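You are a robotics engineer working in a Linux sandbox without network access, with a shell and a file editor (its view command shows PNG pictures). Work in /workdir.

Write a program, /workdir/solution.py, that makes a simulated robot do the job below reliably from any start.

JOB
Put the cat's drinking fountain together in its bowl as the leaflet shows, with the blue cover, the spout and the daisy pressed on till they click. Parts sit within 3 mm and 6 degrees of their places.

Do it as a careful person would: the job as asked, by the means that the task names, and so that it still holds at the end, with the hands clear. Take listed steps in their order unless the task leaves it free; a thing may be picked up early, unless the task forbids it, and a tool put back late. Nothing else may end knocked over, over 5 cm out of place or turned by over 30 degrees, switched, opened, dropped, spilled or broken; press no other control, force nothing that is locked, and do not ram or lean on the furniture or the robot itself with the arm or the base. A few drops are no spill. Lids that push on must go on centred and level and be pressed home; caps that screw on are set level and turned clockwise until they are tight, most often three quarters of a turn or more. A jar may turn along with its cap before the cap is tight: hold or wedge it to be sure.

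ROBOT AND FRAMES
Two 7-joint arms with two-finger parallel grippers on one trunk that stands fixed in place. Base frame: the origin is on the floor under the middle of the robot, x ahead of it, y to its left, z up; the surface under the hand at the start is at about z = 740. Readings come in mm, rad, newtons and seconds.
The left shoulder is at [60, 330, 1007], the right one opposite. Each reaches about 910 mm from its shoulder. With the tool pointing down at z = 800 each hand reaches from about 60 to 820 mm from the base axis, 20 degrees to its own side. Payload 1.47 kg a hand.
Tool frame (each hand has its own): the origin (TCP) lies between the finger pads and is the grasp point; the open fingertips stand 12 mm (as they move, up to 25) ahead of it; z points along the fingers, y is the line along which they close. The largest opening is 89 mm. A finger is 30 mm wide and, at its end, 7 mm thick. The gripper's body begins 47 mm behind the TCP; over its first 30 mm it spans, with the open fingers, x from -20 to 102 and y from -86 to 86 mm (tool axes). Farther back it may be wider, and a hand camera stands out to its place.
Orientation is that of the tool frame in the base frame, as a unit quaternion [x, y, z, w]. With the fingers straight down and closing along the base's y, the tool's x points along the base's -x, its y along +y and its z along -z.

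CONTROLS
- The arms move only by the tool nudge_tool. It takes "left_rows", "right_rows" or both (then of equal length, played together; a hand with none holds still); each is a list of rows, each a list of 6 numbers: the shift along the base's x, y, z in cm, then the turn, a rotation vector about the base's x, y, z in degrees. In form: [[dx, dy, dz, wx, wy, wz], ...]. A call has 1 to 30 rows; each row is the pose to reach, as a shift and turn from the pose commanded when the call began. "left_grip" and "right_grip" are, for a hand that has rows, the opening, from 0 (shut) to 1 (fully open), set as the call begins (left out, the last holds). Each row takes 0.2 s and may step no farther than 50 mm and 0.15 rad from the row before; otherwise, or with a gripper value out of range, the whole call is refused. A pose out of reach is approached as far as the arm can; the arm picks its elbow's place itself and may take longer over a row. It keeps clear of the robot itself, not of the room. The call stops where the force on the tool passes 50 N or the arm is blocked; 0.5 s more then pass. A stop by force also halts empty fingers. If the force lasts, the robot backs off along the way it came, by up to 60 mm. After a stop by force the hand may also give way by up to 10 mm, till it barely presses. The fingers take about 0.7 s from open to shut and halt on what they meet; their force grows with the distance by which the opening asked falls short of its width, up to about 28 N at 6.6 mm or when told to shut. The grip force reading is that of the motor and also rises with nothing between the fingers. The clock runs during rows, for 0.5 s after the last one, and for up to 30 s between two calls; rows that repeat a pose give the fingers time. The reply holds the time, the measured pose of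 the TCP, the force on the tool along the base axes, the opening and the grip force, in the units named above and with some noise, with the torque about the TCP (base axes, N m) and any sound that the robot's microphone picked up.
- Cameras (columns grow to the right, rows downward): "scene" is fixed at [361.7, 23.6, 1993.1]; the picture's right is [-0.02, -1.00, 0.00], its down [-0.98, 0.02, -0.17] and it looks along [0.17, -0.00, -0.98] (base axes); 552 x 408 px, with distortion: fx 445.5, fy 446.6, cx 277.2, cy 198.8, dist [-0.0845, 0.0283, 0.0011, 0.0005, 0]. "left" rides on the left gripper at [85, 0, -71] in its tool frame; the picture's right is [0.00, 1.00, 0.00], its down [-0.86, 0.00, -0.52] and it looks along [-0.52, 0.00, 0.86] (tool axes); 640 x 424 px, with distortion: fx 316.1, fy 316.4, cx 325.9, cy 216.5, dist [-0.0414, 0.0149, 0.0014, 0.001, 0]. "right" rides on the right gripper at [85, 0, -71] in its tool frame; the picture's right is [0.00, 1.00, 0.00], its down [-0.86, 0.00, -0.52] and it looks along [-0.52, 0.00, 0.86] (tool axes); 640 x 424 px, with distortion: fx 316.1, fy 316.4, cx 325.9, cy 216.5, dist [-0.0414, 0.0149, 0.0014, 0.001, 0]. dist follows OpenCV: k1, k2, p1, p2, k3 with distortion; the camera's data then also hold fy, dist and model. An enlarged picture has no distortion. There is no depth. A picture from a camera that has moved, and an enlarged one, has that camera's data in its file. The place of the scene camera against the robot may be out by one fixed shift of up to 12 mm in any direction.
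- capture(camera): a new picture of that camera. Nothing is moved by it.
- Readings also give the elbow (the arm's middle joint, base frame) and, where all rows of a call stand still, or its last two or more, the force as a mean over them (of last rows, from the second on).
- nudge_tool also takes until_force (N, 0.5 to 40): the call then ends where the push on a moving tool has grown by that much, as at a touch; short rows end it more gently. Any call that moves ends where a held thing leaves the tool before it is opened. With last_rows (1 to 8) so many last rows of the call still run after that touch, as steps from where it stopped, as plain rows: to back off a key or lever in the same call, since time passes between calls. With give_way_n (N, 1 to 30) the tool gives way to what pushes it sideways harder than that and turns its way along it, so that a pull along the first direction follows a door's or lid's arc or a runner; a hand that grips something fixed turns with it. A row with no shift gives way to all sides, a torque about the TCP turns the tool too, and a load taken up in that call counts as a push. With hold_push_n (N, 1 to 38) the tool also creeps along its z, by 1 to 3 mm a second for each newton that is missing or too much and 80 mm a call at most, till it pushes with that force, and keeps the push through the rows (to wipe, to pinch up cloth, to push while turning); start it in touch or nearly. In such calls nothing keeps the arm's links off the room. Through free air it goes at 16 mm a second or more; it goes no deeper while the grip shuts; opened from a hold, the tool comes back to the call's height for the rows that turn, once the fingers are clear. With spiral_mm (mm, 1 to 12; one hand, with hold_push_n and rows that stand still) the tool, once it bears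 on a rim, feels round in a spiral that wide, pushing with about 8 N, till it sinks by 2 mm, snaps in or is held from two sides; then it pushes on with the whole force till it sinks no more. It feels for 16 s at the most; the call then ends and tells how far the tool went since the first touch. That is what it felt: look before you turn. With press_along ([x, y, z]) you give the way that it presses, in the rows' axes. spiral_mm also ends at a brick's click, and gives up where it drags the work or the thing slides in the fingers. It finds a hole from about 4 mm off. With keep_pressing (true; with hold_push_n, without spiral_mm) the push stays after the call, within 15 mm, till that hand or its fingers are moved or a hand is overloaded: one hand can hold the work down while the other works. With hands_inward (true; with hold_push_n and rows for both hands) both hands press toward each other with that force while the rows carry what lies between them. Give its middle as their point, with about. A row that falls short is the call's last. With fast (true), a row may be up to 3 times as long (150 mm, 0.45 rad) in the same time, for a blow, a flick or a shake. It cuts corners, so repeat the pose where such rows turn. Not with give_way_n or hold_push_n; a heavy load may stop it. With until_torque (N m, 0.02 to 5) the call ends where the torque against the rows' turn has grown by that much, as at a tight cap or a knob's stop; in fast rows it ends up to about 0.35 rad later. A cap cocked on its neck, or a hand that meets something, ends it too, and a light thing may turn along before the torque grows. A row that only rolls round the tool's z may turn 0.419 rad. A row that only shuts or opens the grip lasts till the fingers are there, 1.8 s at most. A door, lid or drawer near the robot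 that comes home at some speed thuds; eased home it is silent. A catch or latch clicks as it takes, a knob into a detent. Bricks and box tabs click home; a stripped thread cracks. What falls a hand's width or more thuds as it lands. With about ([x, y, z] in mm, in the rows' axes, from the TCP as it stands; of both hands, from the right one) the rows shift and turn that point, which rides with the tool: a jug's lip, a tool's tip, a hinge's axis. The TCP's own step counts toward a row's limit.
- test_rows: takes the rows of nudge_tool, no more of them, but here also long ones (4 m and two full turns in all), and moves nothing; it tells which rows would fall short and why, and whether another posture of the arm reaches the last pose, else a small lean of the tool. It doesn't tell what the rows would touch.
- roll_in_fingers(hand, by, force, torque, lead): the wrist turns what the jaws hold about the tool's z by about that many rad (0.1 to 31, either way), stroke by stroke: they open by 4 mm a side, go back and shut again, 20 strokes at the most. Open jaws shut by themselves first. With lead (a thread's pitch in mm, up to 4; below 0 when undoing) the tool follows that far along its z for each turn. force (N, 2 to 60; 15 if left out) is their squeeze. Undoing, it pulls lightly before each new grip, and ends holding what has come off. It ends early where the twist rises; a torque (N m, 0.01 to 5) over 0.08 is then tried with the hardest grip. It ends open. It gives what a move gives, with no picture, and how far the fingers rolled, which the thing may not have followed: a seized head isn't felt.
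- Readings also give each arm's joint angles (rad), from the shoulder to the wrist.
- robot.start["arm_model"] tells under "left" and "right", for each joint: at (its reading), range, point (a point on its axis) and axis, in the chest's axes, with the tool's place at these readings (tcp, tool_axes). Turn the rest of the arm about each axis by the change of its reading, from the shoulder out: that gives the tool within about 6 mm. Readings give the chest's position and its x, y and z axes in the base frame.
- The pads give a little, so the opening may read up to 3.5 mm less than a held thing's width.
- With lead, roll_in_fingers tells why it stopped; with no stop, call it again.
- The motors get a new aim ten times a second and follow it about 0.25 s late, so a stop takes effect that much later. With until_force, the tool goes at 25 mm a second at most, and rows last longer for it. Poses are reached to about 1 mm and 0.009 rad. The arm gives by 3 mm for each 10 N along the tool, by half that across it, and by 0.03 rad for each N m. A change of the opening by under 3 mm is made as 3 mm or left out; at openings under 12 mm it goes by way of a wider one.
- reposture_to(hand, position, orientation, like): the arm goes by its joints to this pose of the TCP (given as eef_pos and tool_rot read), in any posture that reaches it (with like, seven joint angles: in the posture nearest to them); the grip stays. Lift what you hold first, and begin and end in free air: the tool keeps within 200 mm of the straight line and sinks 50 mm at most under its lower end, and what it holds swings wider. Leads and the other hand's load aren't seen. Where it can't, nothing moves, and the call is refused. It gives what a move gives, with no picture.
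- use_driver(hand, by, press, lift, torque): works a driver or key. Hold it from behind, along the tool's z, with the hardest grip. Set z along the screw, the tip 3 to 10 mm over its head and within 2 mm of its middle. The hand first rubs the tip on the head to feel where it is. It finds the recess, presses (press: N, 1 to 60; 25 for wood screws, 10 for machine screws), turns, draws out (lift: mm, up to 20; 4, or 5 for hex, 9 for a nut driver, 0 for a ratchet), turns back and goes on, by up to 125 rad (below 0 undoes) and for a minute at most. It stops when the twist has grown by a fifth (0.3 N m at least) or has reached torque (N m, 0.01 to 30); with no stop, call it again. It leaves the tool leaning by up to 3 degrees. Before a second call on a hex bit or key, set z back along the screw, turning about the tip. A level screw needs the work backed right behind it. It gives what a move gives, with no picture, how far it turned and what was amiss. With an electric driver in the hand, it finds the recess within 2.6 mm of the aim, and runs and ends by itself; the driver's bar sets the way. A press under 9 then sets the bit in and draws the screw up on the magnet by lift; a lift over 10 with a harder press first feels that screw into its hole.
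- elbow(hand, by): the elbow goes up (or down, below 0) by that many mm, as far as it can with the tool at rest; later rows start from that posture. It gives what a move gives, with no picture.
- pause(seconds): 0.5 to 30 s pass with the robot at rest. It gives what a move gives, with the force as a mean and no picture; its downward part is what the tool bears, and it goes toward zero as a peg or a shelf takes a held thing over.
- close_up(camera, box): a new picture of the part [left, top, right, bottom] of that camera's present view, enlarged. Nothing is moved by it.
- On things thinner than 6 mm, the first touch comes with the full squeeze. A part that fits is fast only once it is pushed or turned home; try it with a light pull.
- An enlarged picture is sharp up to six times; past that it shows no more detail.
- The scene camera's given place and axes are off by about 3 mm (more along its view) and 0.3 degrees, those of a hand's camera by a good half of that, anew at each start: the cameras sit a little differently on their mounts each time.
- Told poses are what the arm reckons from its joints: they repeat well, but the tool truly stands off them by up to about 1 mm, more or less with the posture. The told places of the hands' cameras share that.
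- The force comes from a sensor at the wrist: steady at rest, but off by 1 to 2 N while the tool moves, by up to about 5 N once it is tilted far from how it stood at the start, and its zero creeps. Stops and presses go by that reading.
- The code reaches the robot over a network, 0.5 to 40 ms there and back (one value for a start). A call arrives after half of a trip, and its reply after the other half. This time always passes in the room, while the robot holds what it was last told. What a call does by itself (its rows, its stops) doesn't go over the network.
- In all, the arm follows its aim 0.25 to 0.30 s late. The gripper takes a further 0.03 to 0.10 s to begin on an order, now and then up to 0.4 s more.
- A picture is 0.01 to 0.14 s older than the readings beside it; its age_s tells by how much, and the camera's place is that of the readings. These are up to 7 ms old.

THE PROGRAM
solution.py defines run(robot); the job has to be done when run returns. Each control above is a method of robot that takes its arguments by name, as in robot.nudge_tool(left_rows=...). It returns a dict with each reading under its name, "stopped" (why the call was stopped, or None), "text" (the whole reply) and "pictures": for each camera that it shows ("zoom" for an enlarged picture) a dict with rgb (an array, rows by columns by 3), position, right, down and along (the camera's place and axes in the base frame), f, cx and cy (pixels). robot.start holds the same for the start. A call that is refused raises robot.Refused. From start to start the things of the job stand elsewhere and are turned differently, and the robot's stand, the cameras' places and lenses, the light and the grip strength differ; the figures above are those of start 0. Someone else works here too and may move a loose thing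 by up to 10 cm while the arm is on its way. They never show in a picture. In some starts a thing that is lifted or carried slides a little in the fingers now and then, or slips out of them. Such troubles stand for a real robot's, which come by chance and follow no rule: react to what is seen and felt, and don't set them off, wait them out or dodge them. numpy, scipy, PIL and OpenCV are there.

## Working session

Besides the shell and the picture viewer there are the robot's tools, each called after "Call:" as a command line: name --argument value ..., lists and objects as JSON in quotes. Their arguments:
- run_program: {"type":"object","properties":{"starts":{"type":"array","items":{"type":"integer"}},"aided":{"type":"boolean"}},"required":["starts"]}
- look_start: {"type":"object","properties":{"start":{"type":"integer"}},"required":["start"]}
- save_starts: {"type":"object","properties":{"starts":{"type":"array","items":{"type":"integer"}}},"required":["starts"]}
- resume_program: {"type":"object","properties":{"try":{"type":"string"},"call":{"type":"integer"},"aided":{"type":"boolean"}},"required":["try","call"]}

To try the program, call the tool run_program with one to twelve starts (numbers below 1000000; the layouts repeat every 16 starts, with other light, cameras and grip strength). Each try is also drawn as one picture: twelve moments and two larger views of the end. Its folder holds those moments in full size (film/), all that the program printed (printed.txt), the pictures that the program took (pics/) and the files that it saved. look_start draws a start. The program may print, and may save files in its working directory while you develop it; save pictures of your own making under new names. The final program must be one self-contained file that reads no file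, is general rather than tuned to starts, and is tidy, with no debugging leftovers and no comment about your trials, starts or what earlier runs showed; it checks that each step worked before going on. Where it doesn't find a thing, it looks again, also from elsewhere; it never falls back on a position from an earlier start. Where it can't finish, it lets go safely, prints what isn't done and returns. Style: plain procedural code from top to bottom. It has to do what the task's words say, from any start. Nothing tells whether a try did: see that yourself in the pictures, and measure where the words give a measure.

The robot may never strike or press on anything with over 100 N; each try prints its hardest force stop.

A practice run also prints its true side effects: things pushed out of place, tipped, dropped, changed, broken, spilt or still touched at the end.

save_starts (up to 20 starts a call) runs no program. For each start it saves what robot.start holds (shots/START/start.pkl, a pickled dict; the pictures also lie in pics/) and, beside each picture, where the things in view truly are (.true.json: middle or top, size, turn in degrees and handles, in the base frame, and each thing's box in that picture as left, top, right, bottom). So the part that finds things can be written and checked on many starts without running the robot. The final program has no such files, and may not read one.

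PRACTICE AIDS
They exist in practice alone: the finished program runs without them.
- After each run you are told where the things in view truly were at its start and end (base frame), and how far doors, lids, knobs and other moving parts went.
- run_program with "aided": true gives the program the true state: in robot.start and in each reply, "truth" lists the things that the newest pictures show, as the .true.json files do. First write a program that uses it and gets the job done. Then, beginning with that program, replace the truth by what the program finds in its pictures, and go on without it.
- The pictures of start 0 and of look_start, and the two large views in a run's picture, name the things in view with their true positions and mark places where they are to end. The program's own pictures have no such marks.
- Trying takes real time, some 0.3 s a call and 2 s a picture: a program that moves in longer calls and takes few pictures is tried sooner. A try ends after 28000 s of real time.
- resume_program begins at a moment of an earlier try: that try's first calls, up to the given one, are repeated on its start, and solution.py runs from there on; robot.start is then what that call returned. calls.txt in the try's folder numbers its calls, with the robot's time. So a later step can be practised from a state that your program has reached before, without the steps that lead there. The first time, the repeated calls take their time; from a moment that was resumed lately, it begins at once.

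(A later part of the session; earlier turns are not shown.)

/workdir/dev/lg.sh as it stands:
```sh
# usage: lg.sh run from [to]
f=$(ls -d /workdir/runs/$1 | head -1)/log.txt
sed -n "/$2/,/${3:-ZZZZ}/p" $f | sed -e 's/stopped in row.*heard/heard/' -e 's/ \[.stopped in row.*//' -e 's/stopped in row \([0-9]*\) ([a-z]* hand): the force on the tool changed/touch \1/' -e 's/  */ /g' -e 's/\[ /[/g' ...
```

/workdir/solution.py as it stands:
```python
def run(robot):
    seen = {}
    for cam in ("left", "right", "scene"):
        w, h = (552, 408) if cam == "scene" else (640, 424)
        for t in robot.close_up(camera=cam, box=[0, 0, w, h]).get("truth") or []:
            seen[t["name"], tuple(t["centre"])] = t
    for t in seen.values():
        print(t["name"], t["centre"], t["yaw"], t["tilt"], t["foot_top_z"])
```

```bash
cd /workdir && cat src/f_plan.py; cat dev/tail.py; cat dev/dish_stat.py; cat dev/resume.sh; cat dev/build.sh
```

```text
# ---------------------------------------------------------------- choosing how to take and put
# A choice has poses to choose from, a first cost for each, and a further cost that is
# worked out only for those that may win. What can't be done costs infinitely much.

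def obstacles(job, but):
    return [(MODELS[name], pose) for name, pose in job.poses.items() if name != but] + job.room


def room_for(points, things):
    """The least distance of these points from the things, up to 12 mm."""
    least = 12.0
    for model, pose in things:
        near = points[length(points - middle_of(model, pose)) < model["size"] + 15]
        if len(near):
            least = min(least, clearance(model, pose, near).min())
    return least


def posture_cost(hand, tools, rise=0):
    """How awkward these poses, and the way straight up from them, are for the arm."""
    tilt, turn = 180 - lean(tools), np.abs(wrist(hand, tools))
    far = np.maximum(stretch(hand, tools), stretch(hand, shifted(tools, rise * Z)))
    near = np.minimum(stretch(hand, tools), stretch(hand, shifted(tools, 110 * Z)))
    cost = tilt / 12 + (turn / 100) ** 2 + (np.maximum(0, far - 600) / 22) ** 2
    cost += np.maximum(0, far - 640) / 3 + np.maximum(0, 240 - near) / 20
    return np.where((tilt > 56) | (turn > 135) | (far > 646) | (near < 180), np.inf, cost)


def table_cost(tools, gap, least):
    """How near the open hand comes to the table at these poses."""
    low = (tools[:, 2, :3] @ hand_points(gap, FAR).T).min(1) + tools[:, 2, 3] - TABLE
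    return np.where(low < least, np.inf, 2 * np.maximum(0, 1.5 - low))


def backed(tool, distance):
    return tool @ frame(-distance * Z)


def crowding_cost(hand, tool, gap, things, least):
    """How narrow it is for the open hand at this pose and on its way there."""
    room = 12.0
    for back, up in ((0, 0), (15, 0), (30, 0), (30, 20), (30, 45), (30, 75), (0, 25), (0, 60)):
        points = apply(raised(hand, backed(tool, back), up), hand_points(gap))
        room = min(room, room_for(points[points[:, 2] < TABLE + 200], things))
        if room < least:
            return np.inf
    return (12 - room) / 6 + max(0, 3 * least - room)


@functools.cache
def spins(period):
    """The turns after which a thing looks just the same."""
    return np.array([frame(turn=angle * Z) for angle in range(0, 360, period or 15)])


def cheapest(choice, limit=np.inf):
    """The whole cost and the pose of the best of a choice; no pose if none is under the limit."""
    best = None
    for k in np.argsort(choice.costs):
        if choice.costs[k] >= limit:
            break
        cost = choice.costs[k] + choice.further_cost(choice.poses[k])
        if cost < limit:
            limit, best = cost, choice.poses[k]
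    return limit, best


def takings(job, hand, name, hold, gap):
    """The choice of the tool's poses for taking the part where it lies, with this hold.

    Poses like those that were just tried in vain cost more.
    """
    model, pose, things = MODELS[name], job.poses[name], obstacles(job, name)

    def further_cost(tool):
        if room_for(apply(tool, hand_points(gap)), [(model, pose)]) < 0:
            return np.inf
        eye = (backed(tool, 30) @ job.mounts[hand])[:3, 3]
        seen = unhidden(eye, edge_points(model, pose)[::9], things, 0).mean()
        return crowding_cost(hand, tool, gap, things, 2) + 6 * (1 - seen)

    tools = pose @ spins(model["period"]) @ hold
    turn = np.abs(wrist(hand, tools) - wrist(hand, tool_pose(job, hand)))
    costs = posture_cost(hand, tools) + table_cost(tools, gap, -1.5)
    costs += turn / 400 if hand == job.hand else 0.3
    for tried in job.tried:
        costs += 3 * (length(((tools - tried) @ job.mounts[hand])[:, :3, 3]) < 35)
    return SimpleNamespace(poses=tools, costs=costs, further_cost=further_cost)


def puttings(job, hand, name, hold, gap, goals):
    """The choice of the part's poses for putting it on one of the goals, with this hold."""
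    model, things = MODELS[name], obstacles(job, name)
    rise, drop = (0, 0) if goals.aside else (model["entry"] + 12, model.get("drop", 0))

    def further_cost(goal):
        return crowding_cost(hand, shifted(goal @ hold, drop * Z), gap, things, 1 + goals.aside)

    tools = goals.poses @ hold
    costs = goals.costs + posture_cost(hand, tools, rise)
    costs[costs < np.inf] += table_cost(tools[costs < np.inf], gap, -4)
    return SimpleNamespace(poses=goals.poses, costs=costs, further_cost=further_cost)


def pinches(model, pose):
    """Grips on the middle of a small part from all sides, however it lies."""
    middle, grips = middle_of(model, pose), []
    for yaw in range(0, 360, 15):
        across = np.abs((edge_points(model, pose) - middle) @ heading(yaw + 90))
        width = 2 * np.ceil(np.max(across + model["edges"][:, 6]))
        one = grip(middle, yaw, width, 4, (width - 10) * model.get("soft", 0), 4, cost=width / 10)
        if one["open"] < FULLY_OPEN:
            grips.append(dict(one, pose=inverse(pose) @ one["pose"]))
    return grips


def holds(job, name, anyhow=False):
    """The ways to hold a part as it lies: cost, grip and the tool's pose on the part."""
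    model, tipped = MODELS[name], round(lean(job.poses[name]))
    grips, tilts = model["grips"], range(-48, 49, 4)
    if anyhow:
        grips, tilts = pinches(model, job.poses[name]), range(-48, 49, 12)
    elif tipped > 10:
        tilts = {wrap(tilt + side * tipped) for tilt in range(-55, 56, 5) for side in (-1, 1)}
        grips = grips + model.get("spare_grips", [])
        grips += [dict(one, open=round(one["width"] + 8), cost=one["cost"] + 3) for one in grips]
    return [(one["cost"] + abs(aside) / 9 + (depth < one["depth"]) * 2, one,
             one["pose"] @ frame(turn=tilt * Y) @ frame([aside, 0, depth - tip(one["width"])]))
            for one in grips for tilt in sorted(tilts, key=abs)
            for aside in (0, 5, -5, 9, -9) for depth in {one["depth"], 4}]


def can_take(job, name):
    return any(cheapest(takings(job, hand, name, hold, one["open"]))[1] is not None
               for _, one, hold in holds(job, name) for hand in SIDE)


def plan_move(job, name, goals, anyhow=False):
    """The best hand, grip and taking pose for moving a part to one of the goals, or None."""
    ways, best, least = [], None, np.inf
    for cost, one, hold in holds(job, name, anyhow):
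        for hand in SIDE:
            taking = takings(job, hand, name, hold, one["open"])
            if taking.costs.min() < np.inf:
                putting = puttings(job, hand, name, hold, one["open"], goals)
                bound = cost + taking.costs.min() + putting.costs.min()
                ways.append((bound, cost, hand, one, taking, putting))
    for bound, cost, hand, one, taking, putting in sorted(ways, key=first):
        if bound >= least - 0.2:
            break
        to_take, tool = cheapest(taking, least - cost - putting.costs.min())
        to_put, goal = cheapest(putting, least - cost - to_take) if tool is not None else (0, None)
        if goal is not None:
            least = cost + to_take + to_put
            best = SimpleNamespace(hand=hand, grip=one, tool=tool, goal=goal, aside=goals.aside)
    return best


def seats(job, name):
    """The goals where the part belongs. A filter fits either half of the tray that is free."""
    model, turn = MODELS[name], bearing(job.poses["tray" if "filter" in name else "bowl"][:, 0])
    place = np.mean([job.poses[other][:3, 3] for other in model["on"]], 0)
    place[2] = job.poses["bowl"][2, 3] + model["seat"]
    poses = frame(place, turn * Z) @ spins(180 if model is FILTER else model["period"])
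    for other in job.placed:
        if MODELS[other] is model and other != name:
            poses = poses[poses[:, :3, 0] @ job.poses[other][:3, 0] < 0]
    return SimpleNamespace(poses=poses, costs=np.zeros(len(poses)), aside=False)


def righting_cost(job, name, pose):
    """How awkward it is to take a tipped part with the hand leaning toward its top."""
    model, top = MODELS[name], bearing(pose[:3, 2])
    if lean(pose) < 5:
        return 0.0
    gap = model["grips"][0]["open"]
    tool = turned(upright_tool(middle_of(model, pose), top + 180), 50 * heading(top + 90))
    tool = backed(tool, tip(gap) - 4)
    cost, hand = min((float(posture_cost(hand, tool)), hand) for hand in SIDE)
    return cost + crowding_cost(hand, tool, gap, obstacles(job, name), 2) if cost < np.inf else cost


def free_places(job, name, near, rest):
    """Goals on the table for resting this way, in easy reach and with room all round."""
    model, places, tipped = MODELS[name], grid(X, Y, 480, 30) + [540, 0, TABLE], lean(rest) > 5
    reach = np.min([length((places - shoulder(hand))[:, :2]) for hand in SIDE], 0)
    room = np.min([length((places - middle_of(other, pose))[:, :2]) - other["radius"]
                   for other, pose in obstacles(job, name)], 0) - model["radius"]
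    cost = length((places - near)[:, :2]) / 200 + np.maximum(0, 70 + 30 * tipped - room) / 10
    cost[(room < 20) | (reach > 620) | (np.abs(places[:, 0] - 540) > 150)
         | (np.abs(places[:, 1]) > 530 - model["radius"])] = np.inf
    goals, alike = [], spins(model["period"])
    for k in np.argsort(cost)[:4]:
        for turn in range(0, 360 if tipped else model["period"] or 1, 30):
            pose = frame(turn=turn * Z) @ rest
            pose = shifted(pose, (places[k] - middle_of(model, pose)) * [1, 1, 0])
            goals.append((cost[k] + righting_cost(job, name, pose), pose @ alike))
    goals = sorted(goals, key=first)[:16 if tipped else None]
    return SimpleNamespace(poses=np.vstack([poses for _, poses in goals]), aside=True,
                           costs=np.repeat([cost for cost, _ in goals], len(alike)))


# ---- development hooks
import time as _time, pickle as _pickle, os as _os, traceback as _tb
np.set_printoptions(precision=1,suppress=True,linewidth=200)
_LOG=open('log.txt','w'); _S=dict(n=0,job=None,truth=[],t0=_time.time())
_os.makedirs('ov',exist_ok=True)
_NAMES={'bowl':'fountain bowl','dish':'drinking dish','tray':'filter tray','first filter':'carbon filter','second filter':'carbon filter','daisy':'plastic daisy','foam ring':'foam ring','motor':'cordless pump motor','cover':'rotor cover','spout':'riser spout','rotor':'pump rotor'}
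def _log(*a):
    j=_S['job']; _LOG.write(('%5.0f '%j.reading['t'] if j else '')+' '.join(str(x) for x in a)+'\n'); _LOG.flush()
_print=print
def print(*a): _log('PRINT',*a); _print(*a)
def _wrap(name,after=None,before=None):
    f=globals()[name]
    def g(*a,**k):
        if a and isinstance(a[0],SimpleNamespace): _S['job']=a[0]
        if before: before(*a,**k)
        t=_time.time(); r=f(*a,**k); _S['dt']=_time.time()-t
        if after: after(r,*a,**k)
        return r
    globals()[name]=g
def _pose(P): return f'{P[:3,3]} yaw {bearing(P[:,0]):.1f} lean {lean(P):.1f}' if P is not None else 'None'
def _tool(j,T,h=None): return f'{T[:3,3]} beta {wrist(h or j.hand,T):.0f} tilt {length(tilt_of(T)):.0f} far {stretch(h or j.hand,T):.0f}'
def _true(name,P):
    ts=[t for t in _S['truth'] if t['name']==_NAMES[name]]
    if not ts or P is None: return ''
    m=apply(P,MODELS[name]['middle']); t=min(ts,key=lambda t:length(m-t['centre']))
    return f"| true d {m[:2]-t['centre'][:2]} z {t['foot_top_z'][0]} yaw {t['yaw']} tilt {t['tilt']}"
def _note(j,r):
    ex=[l for l in r['text'].split('\n') if l and not l.startswith(('stopped in row','t:','left_','right_','chest','left joints','right joints','truth'))]
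    if ex or r['stopped'] or _S.get('v'): _log('   reply',r[j.hand+'_eef_pos'],'F',r[j.hand+'_force'],'gap',r[j.hand+'_finger_gap'],str(r['stopped']).replace('the force on the tool changed by as much as was asked','touch')[31:75],str(ex)[:250])
_wrap('note',before=_note)
_fit=fit
def _draw(picture,model,P,q):
    _S['n']+=1; im=np.uint8(255*(np.clip(picture['rgb'][:,:,::-1],0,255)/255.)**0.7).copy(); pts,_=outline(picture,model,P)
    for u in project(picture,pts): cv2.circle(im,(int(u[0]*16),int(u[1]*16)),14,(0,0,255),-1,cv2.LINE_AA,4)
    cv2.putText(im,f"{_S['n']} {q:.2f}",(4,30),0,1,(0,255,0),2); cv2.imwrite(f"ov/{_S['n']:03d}.jpg",im); _S['fit']=_S.get('fit','')+f"#{_S['n']} q {q:.2f} n {len(pts)} "
def fit(pictures,model,*a,**k):
    P,q=_fit(pictures,model,*a,**k)
    if 'seen' not in pictures[0] and len(pictures)==1: _draw(pictures[0],model,P,q)
    return P,q
def _slim(p): return dict(rgb=np.uint8(p['rgb']),f=p['f'],cx=p['middle'][0],cy=p['middle'][1],pose=p['pose'],others=p['others'])
def _fallen(r,pictures,model,place,things):
    name=[n for n in MODELS if MODELS[n] is model][0]
    _pickle.dump(dict(pics=[_slim(p) for p in pictures],name=name,place=place,things=things,truth=_S['truth']),open(f"fallen{_S['n']+1:03d}.pkl",'wb'))
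    for p in pictures: _draw(p,model,*r)
    _log('  fallen %.0fs'%_S['dt'],name,'round',place,_fits(),_pose(r[0]),_true(name,r[0]))
_wrap('locate_fallen',_fallen)
def _fits(): return _S.pop('fit','')
def close_up(job,camera,corners,_f=close_up):
    rb=job.robot
    def cu(**k):
        r=rb.close_up(**k); _S['truth']=r.get('truth') or []; return r
    job.robot=SimpleNamespace(close_up=cu)
    try: return _f(job,camera,corners)
    finally: job.robot=rb
def _pv(r,tiles):
    _S['pv']=_S.get('pv',0)+1; _pickle.dump([_slim(p) for p in tiles],open(f"view{_S['pv']:02d}.pkl",'wb')); _log('  view',_S['pv'],[p['pose'][:3,3] for p in tiles[::2]],_S['job'].hand and _S['job'].reading[_S['job'].hand+'_joint angles'])
_wrap('plan_view',_pv)
_wrap('calibrate',lambda r,j,h:_log('calibrate',h,j.mounts[h][:3,3],_fits()))
_wrap('survey',lambda r,j,*a:_log('survey %.0fs'%_S['dt'],' '.join(f"{n[:4]}{middle_of(MODELS[n],P)[:2].round()}{round(lean(P)) or ''}" for n,P in sorted(j.poses.items(),key=lambda t:list(MODELS).index(t[0])) if n not in j.placed)))
_wrap('measure',lambda r,j,n,*a,**k:_log('  measure',n,_fits(),_pose(r),'moved',(r-j.poses[n])[:3,3] if r is not None else '',_true(n,r)))
_wrap('measure_held',lambda r,j:_log('  held',_fits(),'moved',(j.held.pose-_S['hp'])[:3,3],turn_between(_S['hp'],j.held.pose),'gap',read(j,'finger_gap'),_true(j.held.name,tool_pose(j)@j.held.pose)),lambda j:_S.update(hp=j.held.pose.copy()))
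_wrap('plan_for',lambda r,j,n:_log(' plan %.1fs'%_S['dt'],n,r.hand,'STAGE%.0f'%lean(r.goal) if r.aside else 'final','grip',([g['pose'] is r.grip['pose'] for g in MODELS[n]['grips']]+[True]).index(True),'w',r.grip['width'],r.grip['open'],_tool(j,r.tool,r.hand),'->',r.goal[:3,3].round()))
_wrap('ease_in',lambda r,j,g:_log('  eased',r,'%.1f'%height_over(j,g)))
_wrap('take',lambda r,j,n:_log(' took',n,'gap',read(j,'finger_gap'),'in hand',j.held.pose[:3,3]))
_wrap('lower',lambda r,j,g,b:_log('  lowered to %.1f'%r,'off',(tool_pose(j)@j.held.pose-g)[:2,3],'F',read(j,'force')))
_wrap('press',lambda r,j,*a:(_S.update(v=0),_log(' pressed',j.clicks)),lambda j,T,c:(_S.update(v=1),_log(' press',_tool(j,T))))
def _state(j,n):
    _log('PART',n,'call',_S['calls'],'real %.0f'%(_time.time()-_S['t0']))
    _pickle.dump({k:v for k,v in vars(j).items() if k not in ('robot','reading','lenses')},open(f"state{_S['calls']}.pkl",'wb'))
_wrap('fit_part',None,_state)
class _Count:
    def __init__(s,r): s._r=r; s.start=r.start; s.Refused=r.Refused
    def __getattr__(s,n):
        def f(**k):
            _S['calls']+=1; return getattr(s._r,n)(**k)
        return f
_S['calls']=0
_RESUME=None
_new=new_job; _ready=get_ready
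def get_ready(job,hand):
    if not _RESUME: _ready(job,hand)
def new_job(robot):
    if not _RESUME: return _new(robot)
    import base64,zlib
    d=_pickle.loads(zlib.decompress(base64.b64decode(_RESUME[1])))
    d.setdefault('tried',[]); d.setdefault('scene_fit',True)
    if d['held']: d['held'].model=MODELS[d['held'].name]
    lenses={c:robot.capture(camera=c)['pictures'][c] for c in ('scene','left','right')}
    job=SimpleNamespace(robot=robot,reading=robot.pause(seconds=0.5),lenses=lenses,**d); _S['calls']+=_RESUME[0]
    return job
_wrap('park',lambda r,j:_log('  parked',j.reading['left_joint angles'],j.reading['right_joint angles']) if _S.get('v') else None)
_run=run
def run(robot):
    try: _run(_Count(robot))
    except Exception:
        _log(_tb.format_exc()); raise
    finally:
        j=_S['job']; _log('END',j.placed,j.clicks,_fits())
        T=robot.capture(camera='scene').get('truth') or []
        for t in T: _log('  true',t['name'],t['centre'],t['yaw'],t['tilt'],t['foot_top_z'])
import glob,re,sys,numpy as np
np.set_printoptions(precision=1,suppress=True,linewidth=200)
def td(l):
    m=re.search(r'true d \[\s*([-\d.]+)\s+([-\d.]+)\s*\]',l); return np.array([float(m[1]),float(m[2])]) if m else None
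def mv(l):
    m=re.search(r'moved \[\s*([-\d.]+)\s+([-\d.]+)',l); return np.array([float(m[1]),float(m[2])]) if m else None
part=sys.argv[1]; A=[];B=[];C=[];D=[]
for f in sorted(glob.glob('/workdir/runs/0[2-9]*/log.txt')):
    if f.split('/')[3]<'021': continue
    for seg in open(f).read().split(' PART ')[1:]:
        if not seg.startswith(part) or 'eased' not in seg: continue
        L=seg.split('\n'); k=[i for i,l in enumerate(L) if 'lowered to' in l][0]
        t=[i for i,l in enumerate(L) if ' took ' in l][0]
        held=[td(l) for l in L[t:k] if ' held ' in l]; sp=[l for l in L[t:k] if 'measure spout' in l and td(l) is not None]
        if not sp or held[-1] is None: continue
        prior=td(sp[0])-mv(sp[0]); after=td(sp[-1]); h=held[-1]
        lows=[re.search(r'lowered to ([-\d.]+)',l)[1] for l in L if 'lowered to' in l]
        post=[l for l in L[k:] if ' measure ' in l and td(l) is not None]
        A.append(h-prior);B.append(h-after)
        print(f.split('/')[3],'held',h,'prior',prior,'tip',after,'n',re.findall(r'n (\d+)',sp[-1])[-1],'| %.1f %.1f'%(np.hypot(*A[-1]),np.hypot(*B[-1])),lows,' '.join(l.split()[2]+str(mv(l))+str(td(l)) for l in post))
for X in (A,B): X=np.array(X); print(len(X),'rms %.2f'%np.sqrt((X**2).sum(1).mean()),'max',np.sort(np.hypot(*X.T))[-4:])
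X=(np.array(A)+B)/2; print('half rms %.2f'%np.sqrt((X**2).sum(1).mean()),np.sort(np.hypot(*X.T))[-4:])
# usage: resume.sh run call [extra.py]
cd /workdir; sh dev/build.sh; python3 -c "
import base64,zlib,sys
print('_RESUME=',(int('$2'),base64.b64encode(zlib.compress(open('runs/$1/state$2.pkl','rb').read())).decode()))" >> solution.py; [ -z "$3" ] || cat $3 >> solution.py
cd /workdir; cat src/[a-z]_*.py > solution.py; [ "$1" = final ] || cat dev/tail.py >> solution.py; python3 -m py_compile solution.py && wc -l solution.py
```

```bash
cd /workdir && sh dev/build.sh final && python3 dev/dish_stat.py dish | cut -c1-220; sh dev/lg.sh 041_start3044 "PART dish" | cut -c1-200
```

```text
1744 solution.py
022_start1 held [1.2 0.5] prior [1.7 1.7] tip [1.1 0. ] n 0 | 1.3 0.5 ['0.9'] spout[-0.5  0.9][0.7 0.9] dish[ 0.8 -0.5][1.4 1.4]
022_start2 held [1.4 1. ] prior [0.9 0.8] tip [0.2 0.9] n 0 | 0.5 1.2 ['1.0'] spout[ 0.1 -0.5][0.3 0.4] dish[-1.1  0.5][0.2 0.9]
022_start7 held [0.8 1.3] prior [1.  1.3] tip [ 0.9 -0.6] n 0 | 0.2 1.9 ['0.0'] spout[-0.1  0.8][0.8 0.3] dish[-0.  -0.7][0.8 0.5]
023_start10 held [-0.3  2.6] prior [0.2 1.5] tip [ 0.7 -0. ] n 0 | 1.2 2.8 ['1.4'] spout[-0.1 -1.2][ 0.6 -0.3] dish[ 0.4 -1. ][ 1.1 -0.3]
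023_start11 held [0.6 1.2] prior [1.6 2. ] tip [ 2.2 -0.2] n 0 | 1.3 2.1 ['0.4'] spout[-1.4 -0. ][-0.3 -0.3] dish[ 1.6 -0.1][1.2 1.6]
023_start13 held [0.3 0.9] prior [0.4 1.2] tip [-0.2  0.8] n 0 | 0.3 0.5 ['0.3'] spout[0.1 0.4][-0.1  1.2] dish[-0.  -0.2][-0.1  1. ]
023_start15 held [1.  0.1] prior [0.3 1.3] tip [ 0.5 -0.3] n 0 | 1.4 0.6 ['0.2'] spout[-0.3  0.9][0.2 0.6] dish[ 0.6 -0.8][0.8 0.8]
023_start3 held [1.4 0.5] prior [0.9 0.2] tip [-0.4  1. ] n 0 | 0.6 1.9 ['-0.1'] spout[ 0.9 -0.8][0.5 0.1] dish[0.6 1.4][1.1 0.5]
023_start6 held [ 1.1 -0.3] prior [ 1.4 -0.1] tip [ 2.  -1.4] n 0 | 0.4 1.4 ['0.7'] spout[-0.7  0.5][ 1.3 -0.9] dish[ 1.  -0.1][ 1.3 -1. ]
023_start8 held [ 1.1 -0.3] prior [ 2.7 -0.4] tip [1.4 0.6] n 0 | 1.6 0.9 ['0.2'] spout[-0.5 -1. ][ 0.9 -0.4] dish[0.6 0.8][1.5 0.3]
023_start9 held [-0.4  1.2] prior [0.4 1.5] tip [-0.7  1.5] n 0 | 0.9 0.4 ['-0.1'] spout[ 0.8 -1. ][0.1 0.5] dish[ 0.4 -0.1][0.5 0.3]
024_start1 held [0.8 0.5] prior [1.2 0.8] tip [ 1.4 -0.2] n 0 | 0.5 0.9 ['1.0'] spout[-0.7  0.8][0.7 0.6] dish[0.7 0. ][1.3 0.6]
024_start2 held [0.5 0.1] prior [0.4 1.6] tip [-0.1  0. ] n 0 | 1.5 0.6 ['0.4'] spout[0.  0.5][-0.1  0.6] dish[1.2 0.2][ 0.2 -0.2]
024_start4 held [0.2 0.9] prior [0.7 0.3] tip [ 1.  -0.7] n 0 | 0.8 1.8 ['0.1'] spout[-0.4 -0.1][ 0.6 -0.8] dish[ 1.1 -0.9][ 0.7 -0.7]
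024_start8 held [ 0.6 -0.7] prior [ 2.5 -0.7] tip [ 0.6 -0.2] n 0 | 1.9 0.5 ['0.8'] spout[ 0.4 -0.7][ 1.  -0.9] dish[0.2 1. ][ 1.3 -0.9]
026_start6 held [ 1.  -0.5] prior [ 1. -1.] tip [ 0.2 -0.5] n 0 | 0.5 0.8 ['0.4'] spout[ 0.9 -0.9][ 1.1 -1.4] dish[0.2 0.3][ 1.3 -1.2]
030_start100 held [-0.7  2.9] prior [-1.1  0.8] tip [-0.2  0.5] n 0 | 2.1 2.5 ['21.5', '1.9'] spout[ 1.2 -1.5][1.  0.1] dish[ 0.9 -1.4][ 1.9 -0.3]
030_start101 held [0.5 1.1] prior [ 1.3 -0.7] tip [ 0.9 -0.7] n 0 | 2.0 1.8 ['0.8'] spout[-0.1  1. ][0.8 0.3] dish[ 0.7 -1.2][0.5 1.1]
030_start102 held [2.  0.2] prior [1.8 0.2] tip [ 0.7 -1.6] n 0 | 0.2 2.2 ['1.0'] spout[0.4 0.9][ 1.1 -0.7] dish[-0.1 -0.7][ 1.  -0.5]
030_start103 held [0.4 1.8] prior [-1.6  2.8] tip [-0.   0.5] n 0 | 2.2 1.4 ['0.2'] spout[-0.2  0.7][-0.2  1.2] dish[ 0.5 -0.8][0.3 1.3]
031_start104 held [0.1 1.8] prior [0.6 0. ] tip [0.6 0.4] n 0 | 1.9 1.5 ['1.1'] spout[-0.3  0.7][0.3 1.1] dish[1.4 0.1][0.6 1.1]
031_start110 held [1.4 0.2] prior [ 1.2 -0.8] tip [ 1.  -1.2] n 0 | 1.0 1.5 ['0.6'] spout[-0.6  0.7][ 0.4 -0.5] dish[ 1.4 -0.1][0.7 0.3]
032_start107 held [ 2.2 -3. ] prior [-0.9 -1.2] tip [1.1 0.3] n 0 | 3.6 3.5 ['-2.1'] spout[0.2 1.7][1.3 0. ] dish[-0.2  0.5][ 1.  -0.5]
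033_start109 held [ 0.6 -0.1] prior [-1.3  1.3] tip [0.7 0.7] n 0 | 2.4 0.8 ['-1.3'] spout[-0.4 -0.2][0.3 0.5] dish[-0.3  0.6][0.1 1.1]
034_start113 held [0.4 2.2] prior [0.4 0.4] tip [1.1 1.2] n 0 | 1.8 1.2 ['1.5'] spout[ 0.2 -0.3][1.3 0.9] dish[ 0.8 -0.8][1.1 1. ]
034_start114 held [0.9 0.6] prior [-0.1  1.7] tip [ 0.1 -0.2] n 0 | 1.5 1.1 ['0.5'] spout[-0.3  0.8][-0.2  0.6] dish[ 0.9 -0.5][0.7 1.1]
034_start115 held [ 0.7 -0.1] prior [ 0.1 -0.3] tip [ 0.3 -0.5] n 0 | 0.6 0.6 ['0.4'] spout[-0.4  0.9][-0.1  0.4] dish[ 0.  -0.3][-0.1  0.1]
034_start120 held [ 1.4 -0.6] prior [2.7 0.4] tip [ 3.2 -1.7] n 0 | 1.6 2.1 ['0.6'] spout[-1.9  1.2][ 1.3 -0.5] dish[ 0.7 -0.6][ 0.9 -0.2]
034_start121 held [-0.1  1.3] prior [-0.2  1.1] tip [0.8 0.4] n 0 | 0.2 1.3 ['1.1'] spout[-0.5  0.6][0.2 0.9] dish[ 1.3 -0.2][0.5 0.7]
034_start122 held [-0.8  1.9] prior [0.4 0.5] tip [ 0.9 -0.5] n 0 | 1.8 2.9 ['22.8', '2.0'] spout[-0.3 -4.6][-0.4 -2.1] dish[ 1.4 -0. ][ 0.  -1.1]
034_start123 held [1.3 1.3] prior [1.  0.9] tip [0.  2.1] n 0 | 0.5 1.5 ['0.4'] spout[ 0.9 -1.3][1.  0.7] dish[-0.5  1. ][1.2 0.6]
036_start2001 held [0.4 0.5] prior [ 0.6 -0.5] tip [ 1.6 -2. ] n 0 | 1.0 2.8 ['0.7'] spout[-0.8  0.7][ 0.8 -0.3] dish[ 1.  -0.5][0.7 0.2]
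036_start2003 held [ 0.7 -0.2] prior [0.8 0. ] tip [ 0.5 -0.2] n 0 | 0.2 0.2 ['-0.1'] spout[-0.2  0.2][0.2 0. ] dish[-0.6 -0.9][-0.3  0.2]
041_start2001 held [1.3 0.2] prior [1.2 0.3] tip [ 2.3 -1.3] n 0 | 0.1 1.8 ['1.5'] spout[-1.8  0.5][0.5 0.2] dish[ 1.7 -0.1][0.2 0. ]
041_start2002 held [1.3 0. ] prior [1.4 0. ] tip [ 1.1 -0.9] n 0 | 0.1 0.9 ['0.0'] spout[-0.4  0.8][ 0.8 -0.1] dish[ 0.5 -0.4][1.  0.5]
041_start3006 held [-0.3  1.8] prior [-1.   1.6] tip [0.2 0.5] n 0 | 0.7 1.4 ['1.8'] spout[-0.6 -0.4][-0.3  0.1] dish[ 0.9 -0.9][0.5 1.1]
041_start3039 held [0.6 0.6] prior [-1.2  0.9] tip [ 0.1 -0.5] n 0 | 1.8 1.2 ['0.4'] spout[-0.1  1. ][0.  0.5] dish[ 0.6 -0.3][0.6 1.1]
041_start3044 held [0.6 2.4] prior [ 1.9 -0.2] tip [ 1.4 -0.6] n 0 | 2.9 3.1 ['20.7', '2.5'] spout[-1.  -1.3][-0.6 -1.9] dish[ 0.9 -0.9][ 0.4 -1.8]
041_start3047 held [-0.2  0.9] prior [-0.8  0.5] tip [ 1.  -0.2] n 0 | 0.7 1.6 ['1.8'] spout[-1.   0.5][-0.   0.2] dish[ 0.5 -1. ][-0.5  0.2]
041_start3049 held [0.4 1.1] prior [-0.6  1.4] tip [0.8 1.1] n 0 | 1.0 0.4 ['-0.0'] spout[-0.4  0.3][0.4 1.4] dish[1.1 0.1][0.3 1.4]
041_start3056 held [0.1 0.2] prior [-0.8  1.1] tip [ 0.2 -1.1] n 0 | 1.3 1.3 ['0.3'] spout[-0.4  1. ][-0.2 -0.1] dish[ 0.6 -0.1][0.4 0.8]
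41 rms 1.42 max [2.2 2.4 2.9 3.6]
41 rms 1.66 max [2.8 2.9 3.1 3.5]
half rms 1.33 [2.3 2.4 3.  3.3]
 872 PART dish call 474 real 1253
 872 plan 0.4s dish right final grip 1 w 4 13 [718.8 -163.2 769.3] beta 16 tilt 22 far 585 -> [630 98 830.]
 886 measure tray #171 q 0.94 n 597 [630 101 800.1] yaw 89.5 lean 0.1 moved [0.9 2.4 0.1] | true d [1 1.] z 800.0 yaw -90.0 tilt 0
 891 measure dish #172 q 0.82 n 511 [770.2 -247.7 740 ] yaw 0.0 lean 0.0 moved [1.1 2.7 0 ] | true d [1.2 1.3] z 740.0 yaw 64.0 tilt 0
 891 plan 0.4s dish right final grip 1 w 4 13 [719.9 -160.6 769.4] beta 16 tilt 22 far 587 -> [631 101 830.]
 899 measure dish #173 q 0.03 n 399 #174 q 0.04 n 407 #175 q 0.04 n 399 None moved 
 899 PRINT Setback: the dish is no longer where it was.
 899 PART dish call 485 real 1275
 908 view 3 [array([138.2, 169.1, 2306.1]), array([138.2, 169.1, 2306.1]), array([138.2, 169.1, 2306.1])] None
 908 survey 10s dish[737 -205.] dais[435 -29.]
 908 plan 0.5s dish right final grip 1 w 4 13 [686.9 -117.6 769.3] beta 11 tilt 22 far 574 -> [631 101 830.]
 916 measure dish #176 q 0.84 n 511 #177 q 0.84 n 511 [738.5 -201.8 740.4] yaw -0.0 lean 0.2 moved [1.3 3 0.4] | true d [1.4 1.2] z 740.0 yaw 65.0 tilt 0
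 916 plan 0.4s dish right final grip 1 w 4 13 [688.1 -114.8 770 ] beta 11 tilt 22 far 576 -> [631 101 830.]
 925 measure dish #178 q 0.72 n 406 [738.4 -202.7 740.5] yaw -0.0 lean 0.1 moved [-0.1 -0.9 0.5] | true d [1.4 0.3] z 740.0 yaw 65.0 tilt 0
 931 took dish gap 4.0 in hand [-0.5 82.3 64.4]
 937 held #179 q 0.82 n 334 #180 q 0.82 n 334 #181 q 0.82 n 334 moved [0.4 -0.8 1.3] [0.9 0.1 -0.2] gap 4.0 | true d [1.1 0.5] z 887.0 yaw 65.0 tilt 1
 946 held #182 q 0.62 n 336 #183 q 0.73 n 333 #184 q 0.73 n 333 moved [0.8 -1 -0.5] [0.8 0.7 -0.1] gap 4.3 | true d [0.4 2.1] z 913.0 yaw 95.0 tilt 1
 953 held #185 q 0.68 n 333 #186 q 0.69 n 333 #187 q 0.69 n 333 moved [0 -0.3 0.1] [0.2 -0 -0 ] gap 4.3 | true d [0.7 2.7] z 873.0 yaw 94.0 tilt 1
 959 held #188 q 0.65 n 317 #189 q 0.66 n 317 #190 q 0.66 n 317 moved [0 -0.1 0 ] [0.1 -0 -0 ] gap 4.3 | true d [0.6 2.4] z 860.0 yaw 94.0 tilt 1
 962 measure spout #191 q 0.87 n 86 [630.4 100.4 793.1] yaw 14.9 lean 0.0 moved [-0.5 -0.4 0.1] | true d [1.4 -0.6] z 793.0 yaw -102.0 tilt 0
 962 reply [544.4, 151.3, 878.1] F [0.6, -1.3, 0.3] gap 4.0 touch; the commanded pose now lies on the r []
 966 lowered to 20.7 off [-0 0.4] F [0.6 -1.3 0.3]
 968 held #192 q 0.24 n 276 #193 q 0.73 n 272 #194 q 0.73 n 272 moved [0.1 4.2 -8 ] [-6 0.4 0.1] gap 4.0 | true d [0.3 2.3] z 847.0 yaw 94.0 tilt 7
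 974 reply [545.3, 150.4, 862.6] F [1.0, -0.9, 0.3] gap 4.0 touch; the commanded pose now lies on the r []
 978 lowered to 2.5 off [-1.1 0.6] F [1 -0.9 0.3]
 978 eased True 2.5
 996 measure spout #195 q 0.77 n 175 [629.5 99.1 793 ] yaw 14.9 lean 0.0 moved [-1 -1.3 -0 ] | true d [-0.6 -1.9] z 793.0 yaw -102.0 tilt 0
 997 measure dish #196 q 0.85 n 453 [630.3 98.2 829.9] yaw 29.9 lean 0.1 moved [0.9 -0.9 -0.1] | true d [0.4 -1.8] z 830.0 yaw 95.0 tilt 0
 997 PART daisy call 534 real 1410
 997 plan 0.5s daisy left final grip 1 w 55 71 [435.4 -29.2 773.6] beta 17 tilt 0 far 444 -> [629 99 861.]
 1002 measure daisy #197 q 0.86 n 275 [435.2 -29.8 740 ] yaw 3.1 lean 0.0 moved [-0.2 -0.6 -0 ] | true d [0.2 -1.8] z 740.0 yaw -57.0 tilt 0
 1002 plan 0.5s daisy left final grip 1 w 55 71 [435.2 -29.8 773.6] beta 17 tilt 0 far 444 -> [629 99 861.]
 1010 measure daisy #198 q 0.91 n 255 [435 -29.2 740 ] yaw 3.1 lean 0.0 moved [-0.2 0.6 -0 ] | true d [-0 -1.2] z 740.0 yaw -57.0 tilt 0
 1019 took daisy gap 46.9 in hand [0.1 0 34.9]
 1019 reply [434.6, -29.4, 888.1] F [0.4, -0.1, -1.0] gap 46.5 the held thing left the tool; the commanded []
 1023 held #199 q 0.75 n 189 #200 q 0.61 n 186 #201 q 0.60 n 186 moved [0.3 0.2 -0.1] [-0.9 0.1 -0.8] gap 46.5 | true d [-0.1 -0.7] z 853.0 yaw -56.0 tilt 0
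 1028 held #202 q 0.72 n 190 #203 q 0.71 n 187 #204 q 0.70 n 186 moved [0.1 0.1 -0.1] [-0.3 -0 -0.2] gap 46.5 | true d [-0.8 -1.2] z 889.0 yaw -56.0 tilt 0
 1033 held #205 q 0.75 n 190 #206 q 0.66 n 188 #207 q 0.68 n 188 moved [0 0 -0.1] [-0.1 0 -0.1] gap 46.5 | true d [-0.3 -0.8] z 915.0 yaw -31.0 tilt 1
 1034 measure spout #208 q 0.83 n 174 [629.4 99.2 793 ] yaw 14.9 lean 0.0 moved [-0.1 0.2 -0 ] | true d [-0.6 -1.8] z 793.0 yaw -102.0 tilt 0
 1041 held #209 q 0.84 n 223 #210 q 0.69 n 220 #211 q 0.61 n 221 moved [-0.3 -0.1 -0.5] [0.8 0 0.9] gap 53.1 | true d [0.1 -0.3] z 879.0 yaw -31.0 tilt 1
 1042 measure spout #212 q 0.76 n 50 [629.4 99.7 792.9] yaw 14.9 lean 0.0 moved [0.1 0.5 -0.1] | true d [-0.6 -1.3] z 793.0 yaw -102.0 tilt 0
 1046 reply [629.8, 99.5, 896.5] F [0.5, 0.1, 0.2] gap 53.1 touch; the commanded pose now lies on the ro []
 1050 lowered to 1.3 off [0.6 -0.1] F [0.5 0.1 0.2]
 1050 eased True 1.3
 1056 measure daisy #213 q 0.94 n 260 [629.9 99.7 861.4] yaw 29.4 lean 0.1 moved [0.4 -0 0.4] | true d [-0.1 -1.3] z 862.0 yaw -31.0 tilt 0
 1058 press [629.9 99.7 913 ] beta 15 tilt 0 far 560
 1058 reply [629.8, 99.7, 919.2] F [0.5, -0.1, -0.5] gap 0.0 []
 1061 reply [630.0, 99.9, 914.8] F [0.2, 0.1, 0.2] gap 0.0 touch; the commanded pose now lies on the ro []
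 1064 reply [629.4, 99.8, 914.9] F [0.7, -0.1, 2.4] gap 0.0 []
 1065 reply [629.4, 100.1, 914.7] F [0.6, -0.3, 6.1] gap 0.0 []
 1067 reply [629.4, 99.5, 914.6] F [0.5, 0.2, 8.3] gap 0.0 []
 1068 reply [629.5, 99.7, 914.4] F [0.5, 0.1, 11.9] gap 0.0 []
 1070 reply [629.4, 99.7, 913.9] F [0.4, 0.1, 14.0] gap 0.0 []
 1071 reply [629.2, 100.2, 913.9] F [0.5, -0.1, 16.5] gap 0.0 []
 1072 reply [629.8, 100.0, 913.8] F [0.3, -0.1, 20.0] gap 0.0 []
 1074 reply [628.9, 100.3, 912.7] F [0.4, 0.0, 21.3] gap 0.0 ['heard: snap']
 1075 reply [630.1, 99.8, 916.9] F [0.3, 0.3, -0.4] gap 0.0 []
 1077 reply [629.7, 100.2, 942.8] F [0.3, 0.1, -0.8] gap 0.0 []
 1078 pressed 3
 1084 PRINT The fountain is together.
 1084 END ['bowl', 'motor', 'rotor', 'cover', 'foam ring', 'spout', 'tray', 'first filter', 'second filter', 'dish', 'daisy'] 3 
 1084 true cordless pump motor [630.0, 101.0, 764.0] 90.0 0 [748.0, 781.0]
 1084 true pump rotor [630.0, 101.0, 775.0] -148.0 0 [762.0, 788.0]
 1084 true foam ring [630.0, 100.0, 787.0] 146.0 0 [778.0, 796.0]
 1084 true filter tray [629.0, 100.0, 813.0] -90.0 0 [800.0, 826.0]
 1084 true carbon filter [630.0, 143.0, 815.0] 89.0 0 [803.0, 827.0]
 1084 true carbon filter [629.0, 58.0, 815.0] -91.0 0 [803.0, 827.0]
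 1084 true drinking dish [630.0, 100.0, 838.0] 95.0 0 [830.0, 846.0]
 1084 true rotor cover [630.0, 101.0, 792.0] -114.0 0 [778.0, 805.0]
 1084 true riser spout [630.0, 101.0, 832.0] -102.0 0 [793.0, 871.0]
 1084 true plastic daisy [630.0, 101.0, 875.0] -31.0 0 [861.0, 889.0]
```

```bash
cd /workdir && cat dev/ov.py; python3 dev/ov.py 041_start3044 179 182 184 190 191 194; ls runs/041_start3044 | head -30; ls runs/041_start3044/pics | tail -40 | tr '\n' ' '
```

```text
import sys,cv2,numpy as np,glob
d=glob.glob('/workdir/runs/'+sys.argv[1]+'*')[0]; ids=[int(a) for a in sys.argv[2:]]
ims=[cv2.imread(f'{d}/ov/{i:03d}.jpg') for i in ids]
cols=3 if len(ims)>4 else min(2,len(ims)); w=1560//cols if cols>1 else 900
ims=[cv2.resize(i,(w,int(w*424/640)),interpolation=cv2.INTER_AREA) for i in ims]
while len(ims)%cols: ims.append(0*ims[0])
cv2.imwrite('/tmp/m.png',np.vstack([np.hstack(ims[k:k+cols]) for k in range(0,len(ims),cols)]))
calls.txt
film
film.png
log.txt
ov
pics
printed.txt
solution.py
state163.pkl
state19.pkl
state207.pkl
state257.pkl
state295.pkl
state32.pkl
state346.pkl
state391.pkl
state437.pkl
state474.pkl
state485.pkl
state534.pkl
state76.pkl
state9.pkl
view01.pkl
view02.pkl
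view03.pkl
545_zoom.json 545_zoom.png 549_zoom.json 549_zoom.png 556_zoom.json 556_zoom.png 559_zoom.json 559_zoom.png 563_zoom.json 563_zoom.png 566_zoom.json 566_zoom.png 568_zoom.json 568_zoom.png 572_zoom.json 572_zoom.png 583_zoom.json 583_zoom.png 585_zoom.json 585_zoom.png 588_zoom.json 588_zoom.png 592_zoom.json 592_zoom.png 600_zoom.json 600_zoom.png 604_zoom.json 604_zoom.png 608_zoom.json 608_zoom.png 610_zoom.json 610_zoom.png 615_zoom.json 615_zoom.png 617_zoom.json 617_zoom.png 626_zoom.json 626_zoom.png 641_scene.json 641_scene.png 
```

View /tmp/m.png

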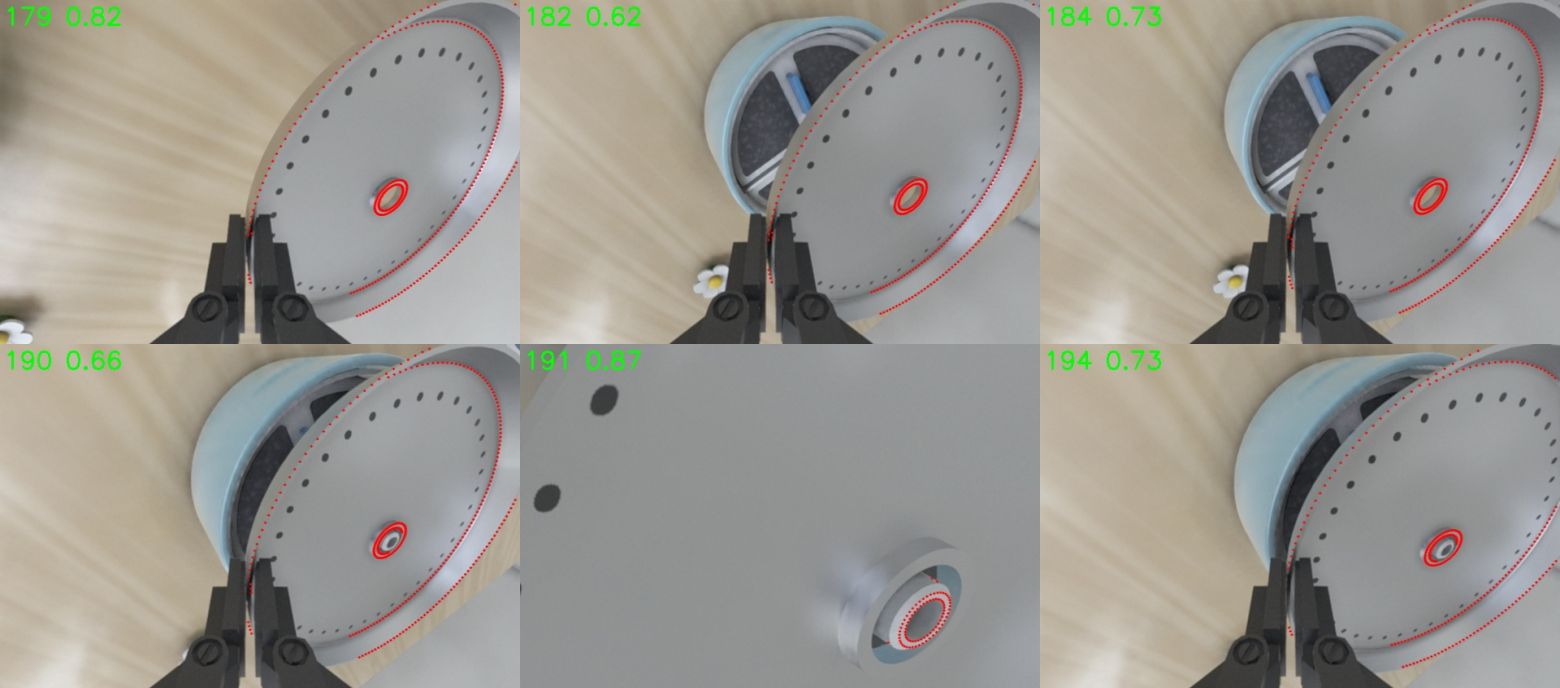

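```bash
cd /workdir && python3 -c "
import cv2,numpy as np
d='runs/041_start3044/ov/'
a=cv2.imread(d+'190.jpg')[190:290,430:530]; b=cv2.imread(d+'191.jpg')[210:424,380:594]; c=cv2.imread(d+'179.jpg')[190:290,430:530]
cv2.imwrite('/tmp/m.png',np.hstack([cv2.resize(i,(500,500),interpolation=cv2.INTER_CUBIC) for i in (c,a,b)]))"; grep -n "" runs/041_start3044/calls.txt | sed -n 545,580p | cut -c1-170
```

```text
545:545 1017.5 s nudge_tool
546:546 1019.3 s nudge_tool
547:547 1022.2 s nudge_tool
548:548 1023.2 s pause
549:549 1023.2 s close_up
550:550 1025.5 s nudge_tool
551:551 1026.7 s nudge_tool
552:552 1027.7 s pause
553:553 1027.7 s close_up
554:554 1031.9 s nudge_tool
555:555 1032.9 s pause
556:556 1032.9 s close_up
557:557 1034.3 s pause
558:558 1034.3 s close_up
559:559 1035.5 s nudge_tool
560:560 1036.7 s nudge_tool
561:561 1039.8 s nudge_tool
562:562 1040.8 s pause
563:563 1040.8 s close_up
564:564 1042.2 s pause
565:565 1042.2 s close_up
566:566 1043.4 s nudge_tool
567:567 1044.6 s nudge_tool
568:568 1045.7 s nudge_tool
569:569 1050.4 s nudge_tool
570:570 1052.0 s nudge_tool
571:571 1053.9 s nudge_tool
572:572 1055.3 s nudge_tool
573:573 1056.3 s pause
574:574 1056.3 s close_up
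575:575 1058.5 s nudge_tool
576:576 1061.4 s nudge_tool
577:577 1064.1 s nudge_tool
578:578 1065.4 s nudge_tool
579:579 1066.8 s nudge_tool
580:580 1068.1 s nudge_tool
```

View /tmp/m.png

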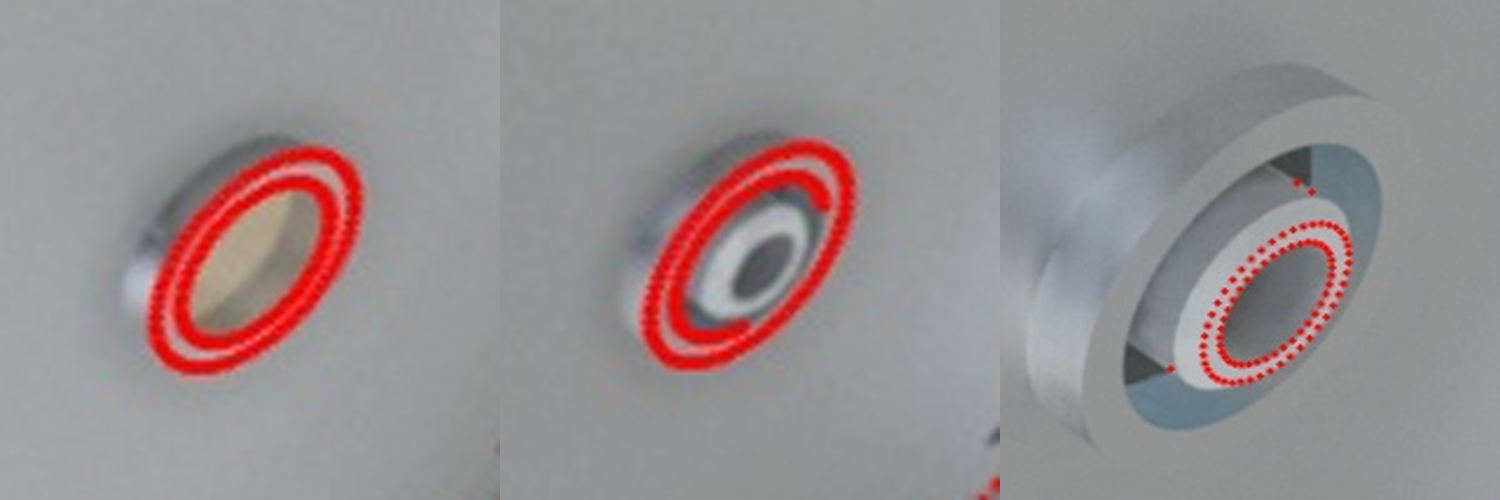

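```bash
cd /workdir && ls runs/035_start2001 runs/036_start2001 | head -40 | tr '\n' ' '; cat runs/035_start2001/printed.txt; ls runs | tail -32 | tr '\n' ' '; tail -75 runs/035_start2001/calls.txt | tr '\n' ';' | sed 's/ s nudge_tool/ n/g; s/ s close_up/ C/g; s/ s pause/ p/g'
```

```text
runs/035_start2001: calls.txt film film.png pics printed.txt solution.py  runs/036_start2001: calls.txt fallen117.pkl fallen119.pkl fallen121.pkl fallen123.pkl fallen125.pkl film film.png log.txt ov pics printed.txt solution.py state150.pkl state187.pkl state19.pkl state238.pkl state284.pkl state327.pkl state408.pkl state454.pkl state492.pkl state56.pkl state9.pkl state95.pkl The fountain is together.
034_start115 034_start120 034_start121 034_start122 034_start123 035_start2000 035_start2001 035_start2002 035_start2003 035_start2004 035_start2005 035_start2006 035_start2007 036_start2001 036_start2002 036_start2003 040_start2002 040_start3056 041_start2001 041_start2002 041_start3006 041_start3039 041_start3044 041_start3047 041_start3049 041_start3056 042_start2001 043_start2001 044_start2001 045_start2001 046_start2001 047_start2001 439 917.8 C;440 921.4 p;441 921.4 C;442 922.6 n;443 923.7 n;444 924.8 n;445 928.1 n;446 929.2 n;447 930.3 p;448 930.3 C;449 933.8 n;450 934.9 n;451 936.1 n;452 941.8 n;453 943.4 n;454 945.5 n;455 947.1 n;456 949.2 n;457 950.2 p;458 950.2 C;459 951.3 p;460 951.3 C;461 957.5 n;462 963.2 n;463 964.2 p;464 964.2 C;465 966.6 n;466 967.6 p;467 967.7 C;468 969.3 n;469 974.6 n;470 975.7 p;471 975.7 C;472 979.9 n;473 981.6 n;474 986.2 n;475 987.3 n;476 988.3 p;477 988.4 C;478 991.8 n;479 992.8 p;480 992.8 C;481 994.1 p;482 994.1 C;483 995.3 n;484 997.8 n;485 998.9 p;486 998.9 C;487 1000.2 p;488 1000.2 C;489 1001.4 n;490 1002.5 n;491 1003.7 n;492 1008.2 n;493 1009.7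 n;494 1011.6 n;495 1013.0 n;496 1014.0 p;497 1014.0 C;498 1016.1 n;499 1019.0 n;500 1020.2 n;501 1022.9 n;502 1024.2 n;503 1025.5 n;504 1026.9 n;505 1028.2 n;506 1029.5 n;507 1030.9 n;508 1032.2 n;509 1033.5 n;510 1034.9 n;511 1037.0 n;512 1038.5 n;513 1044.3 n;
```

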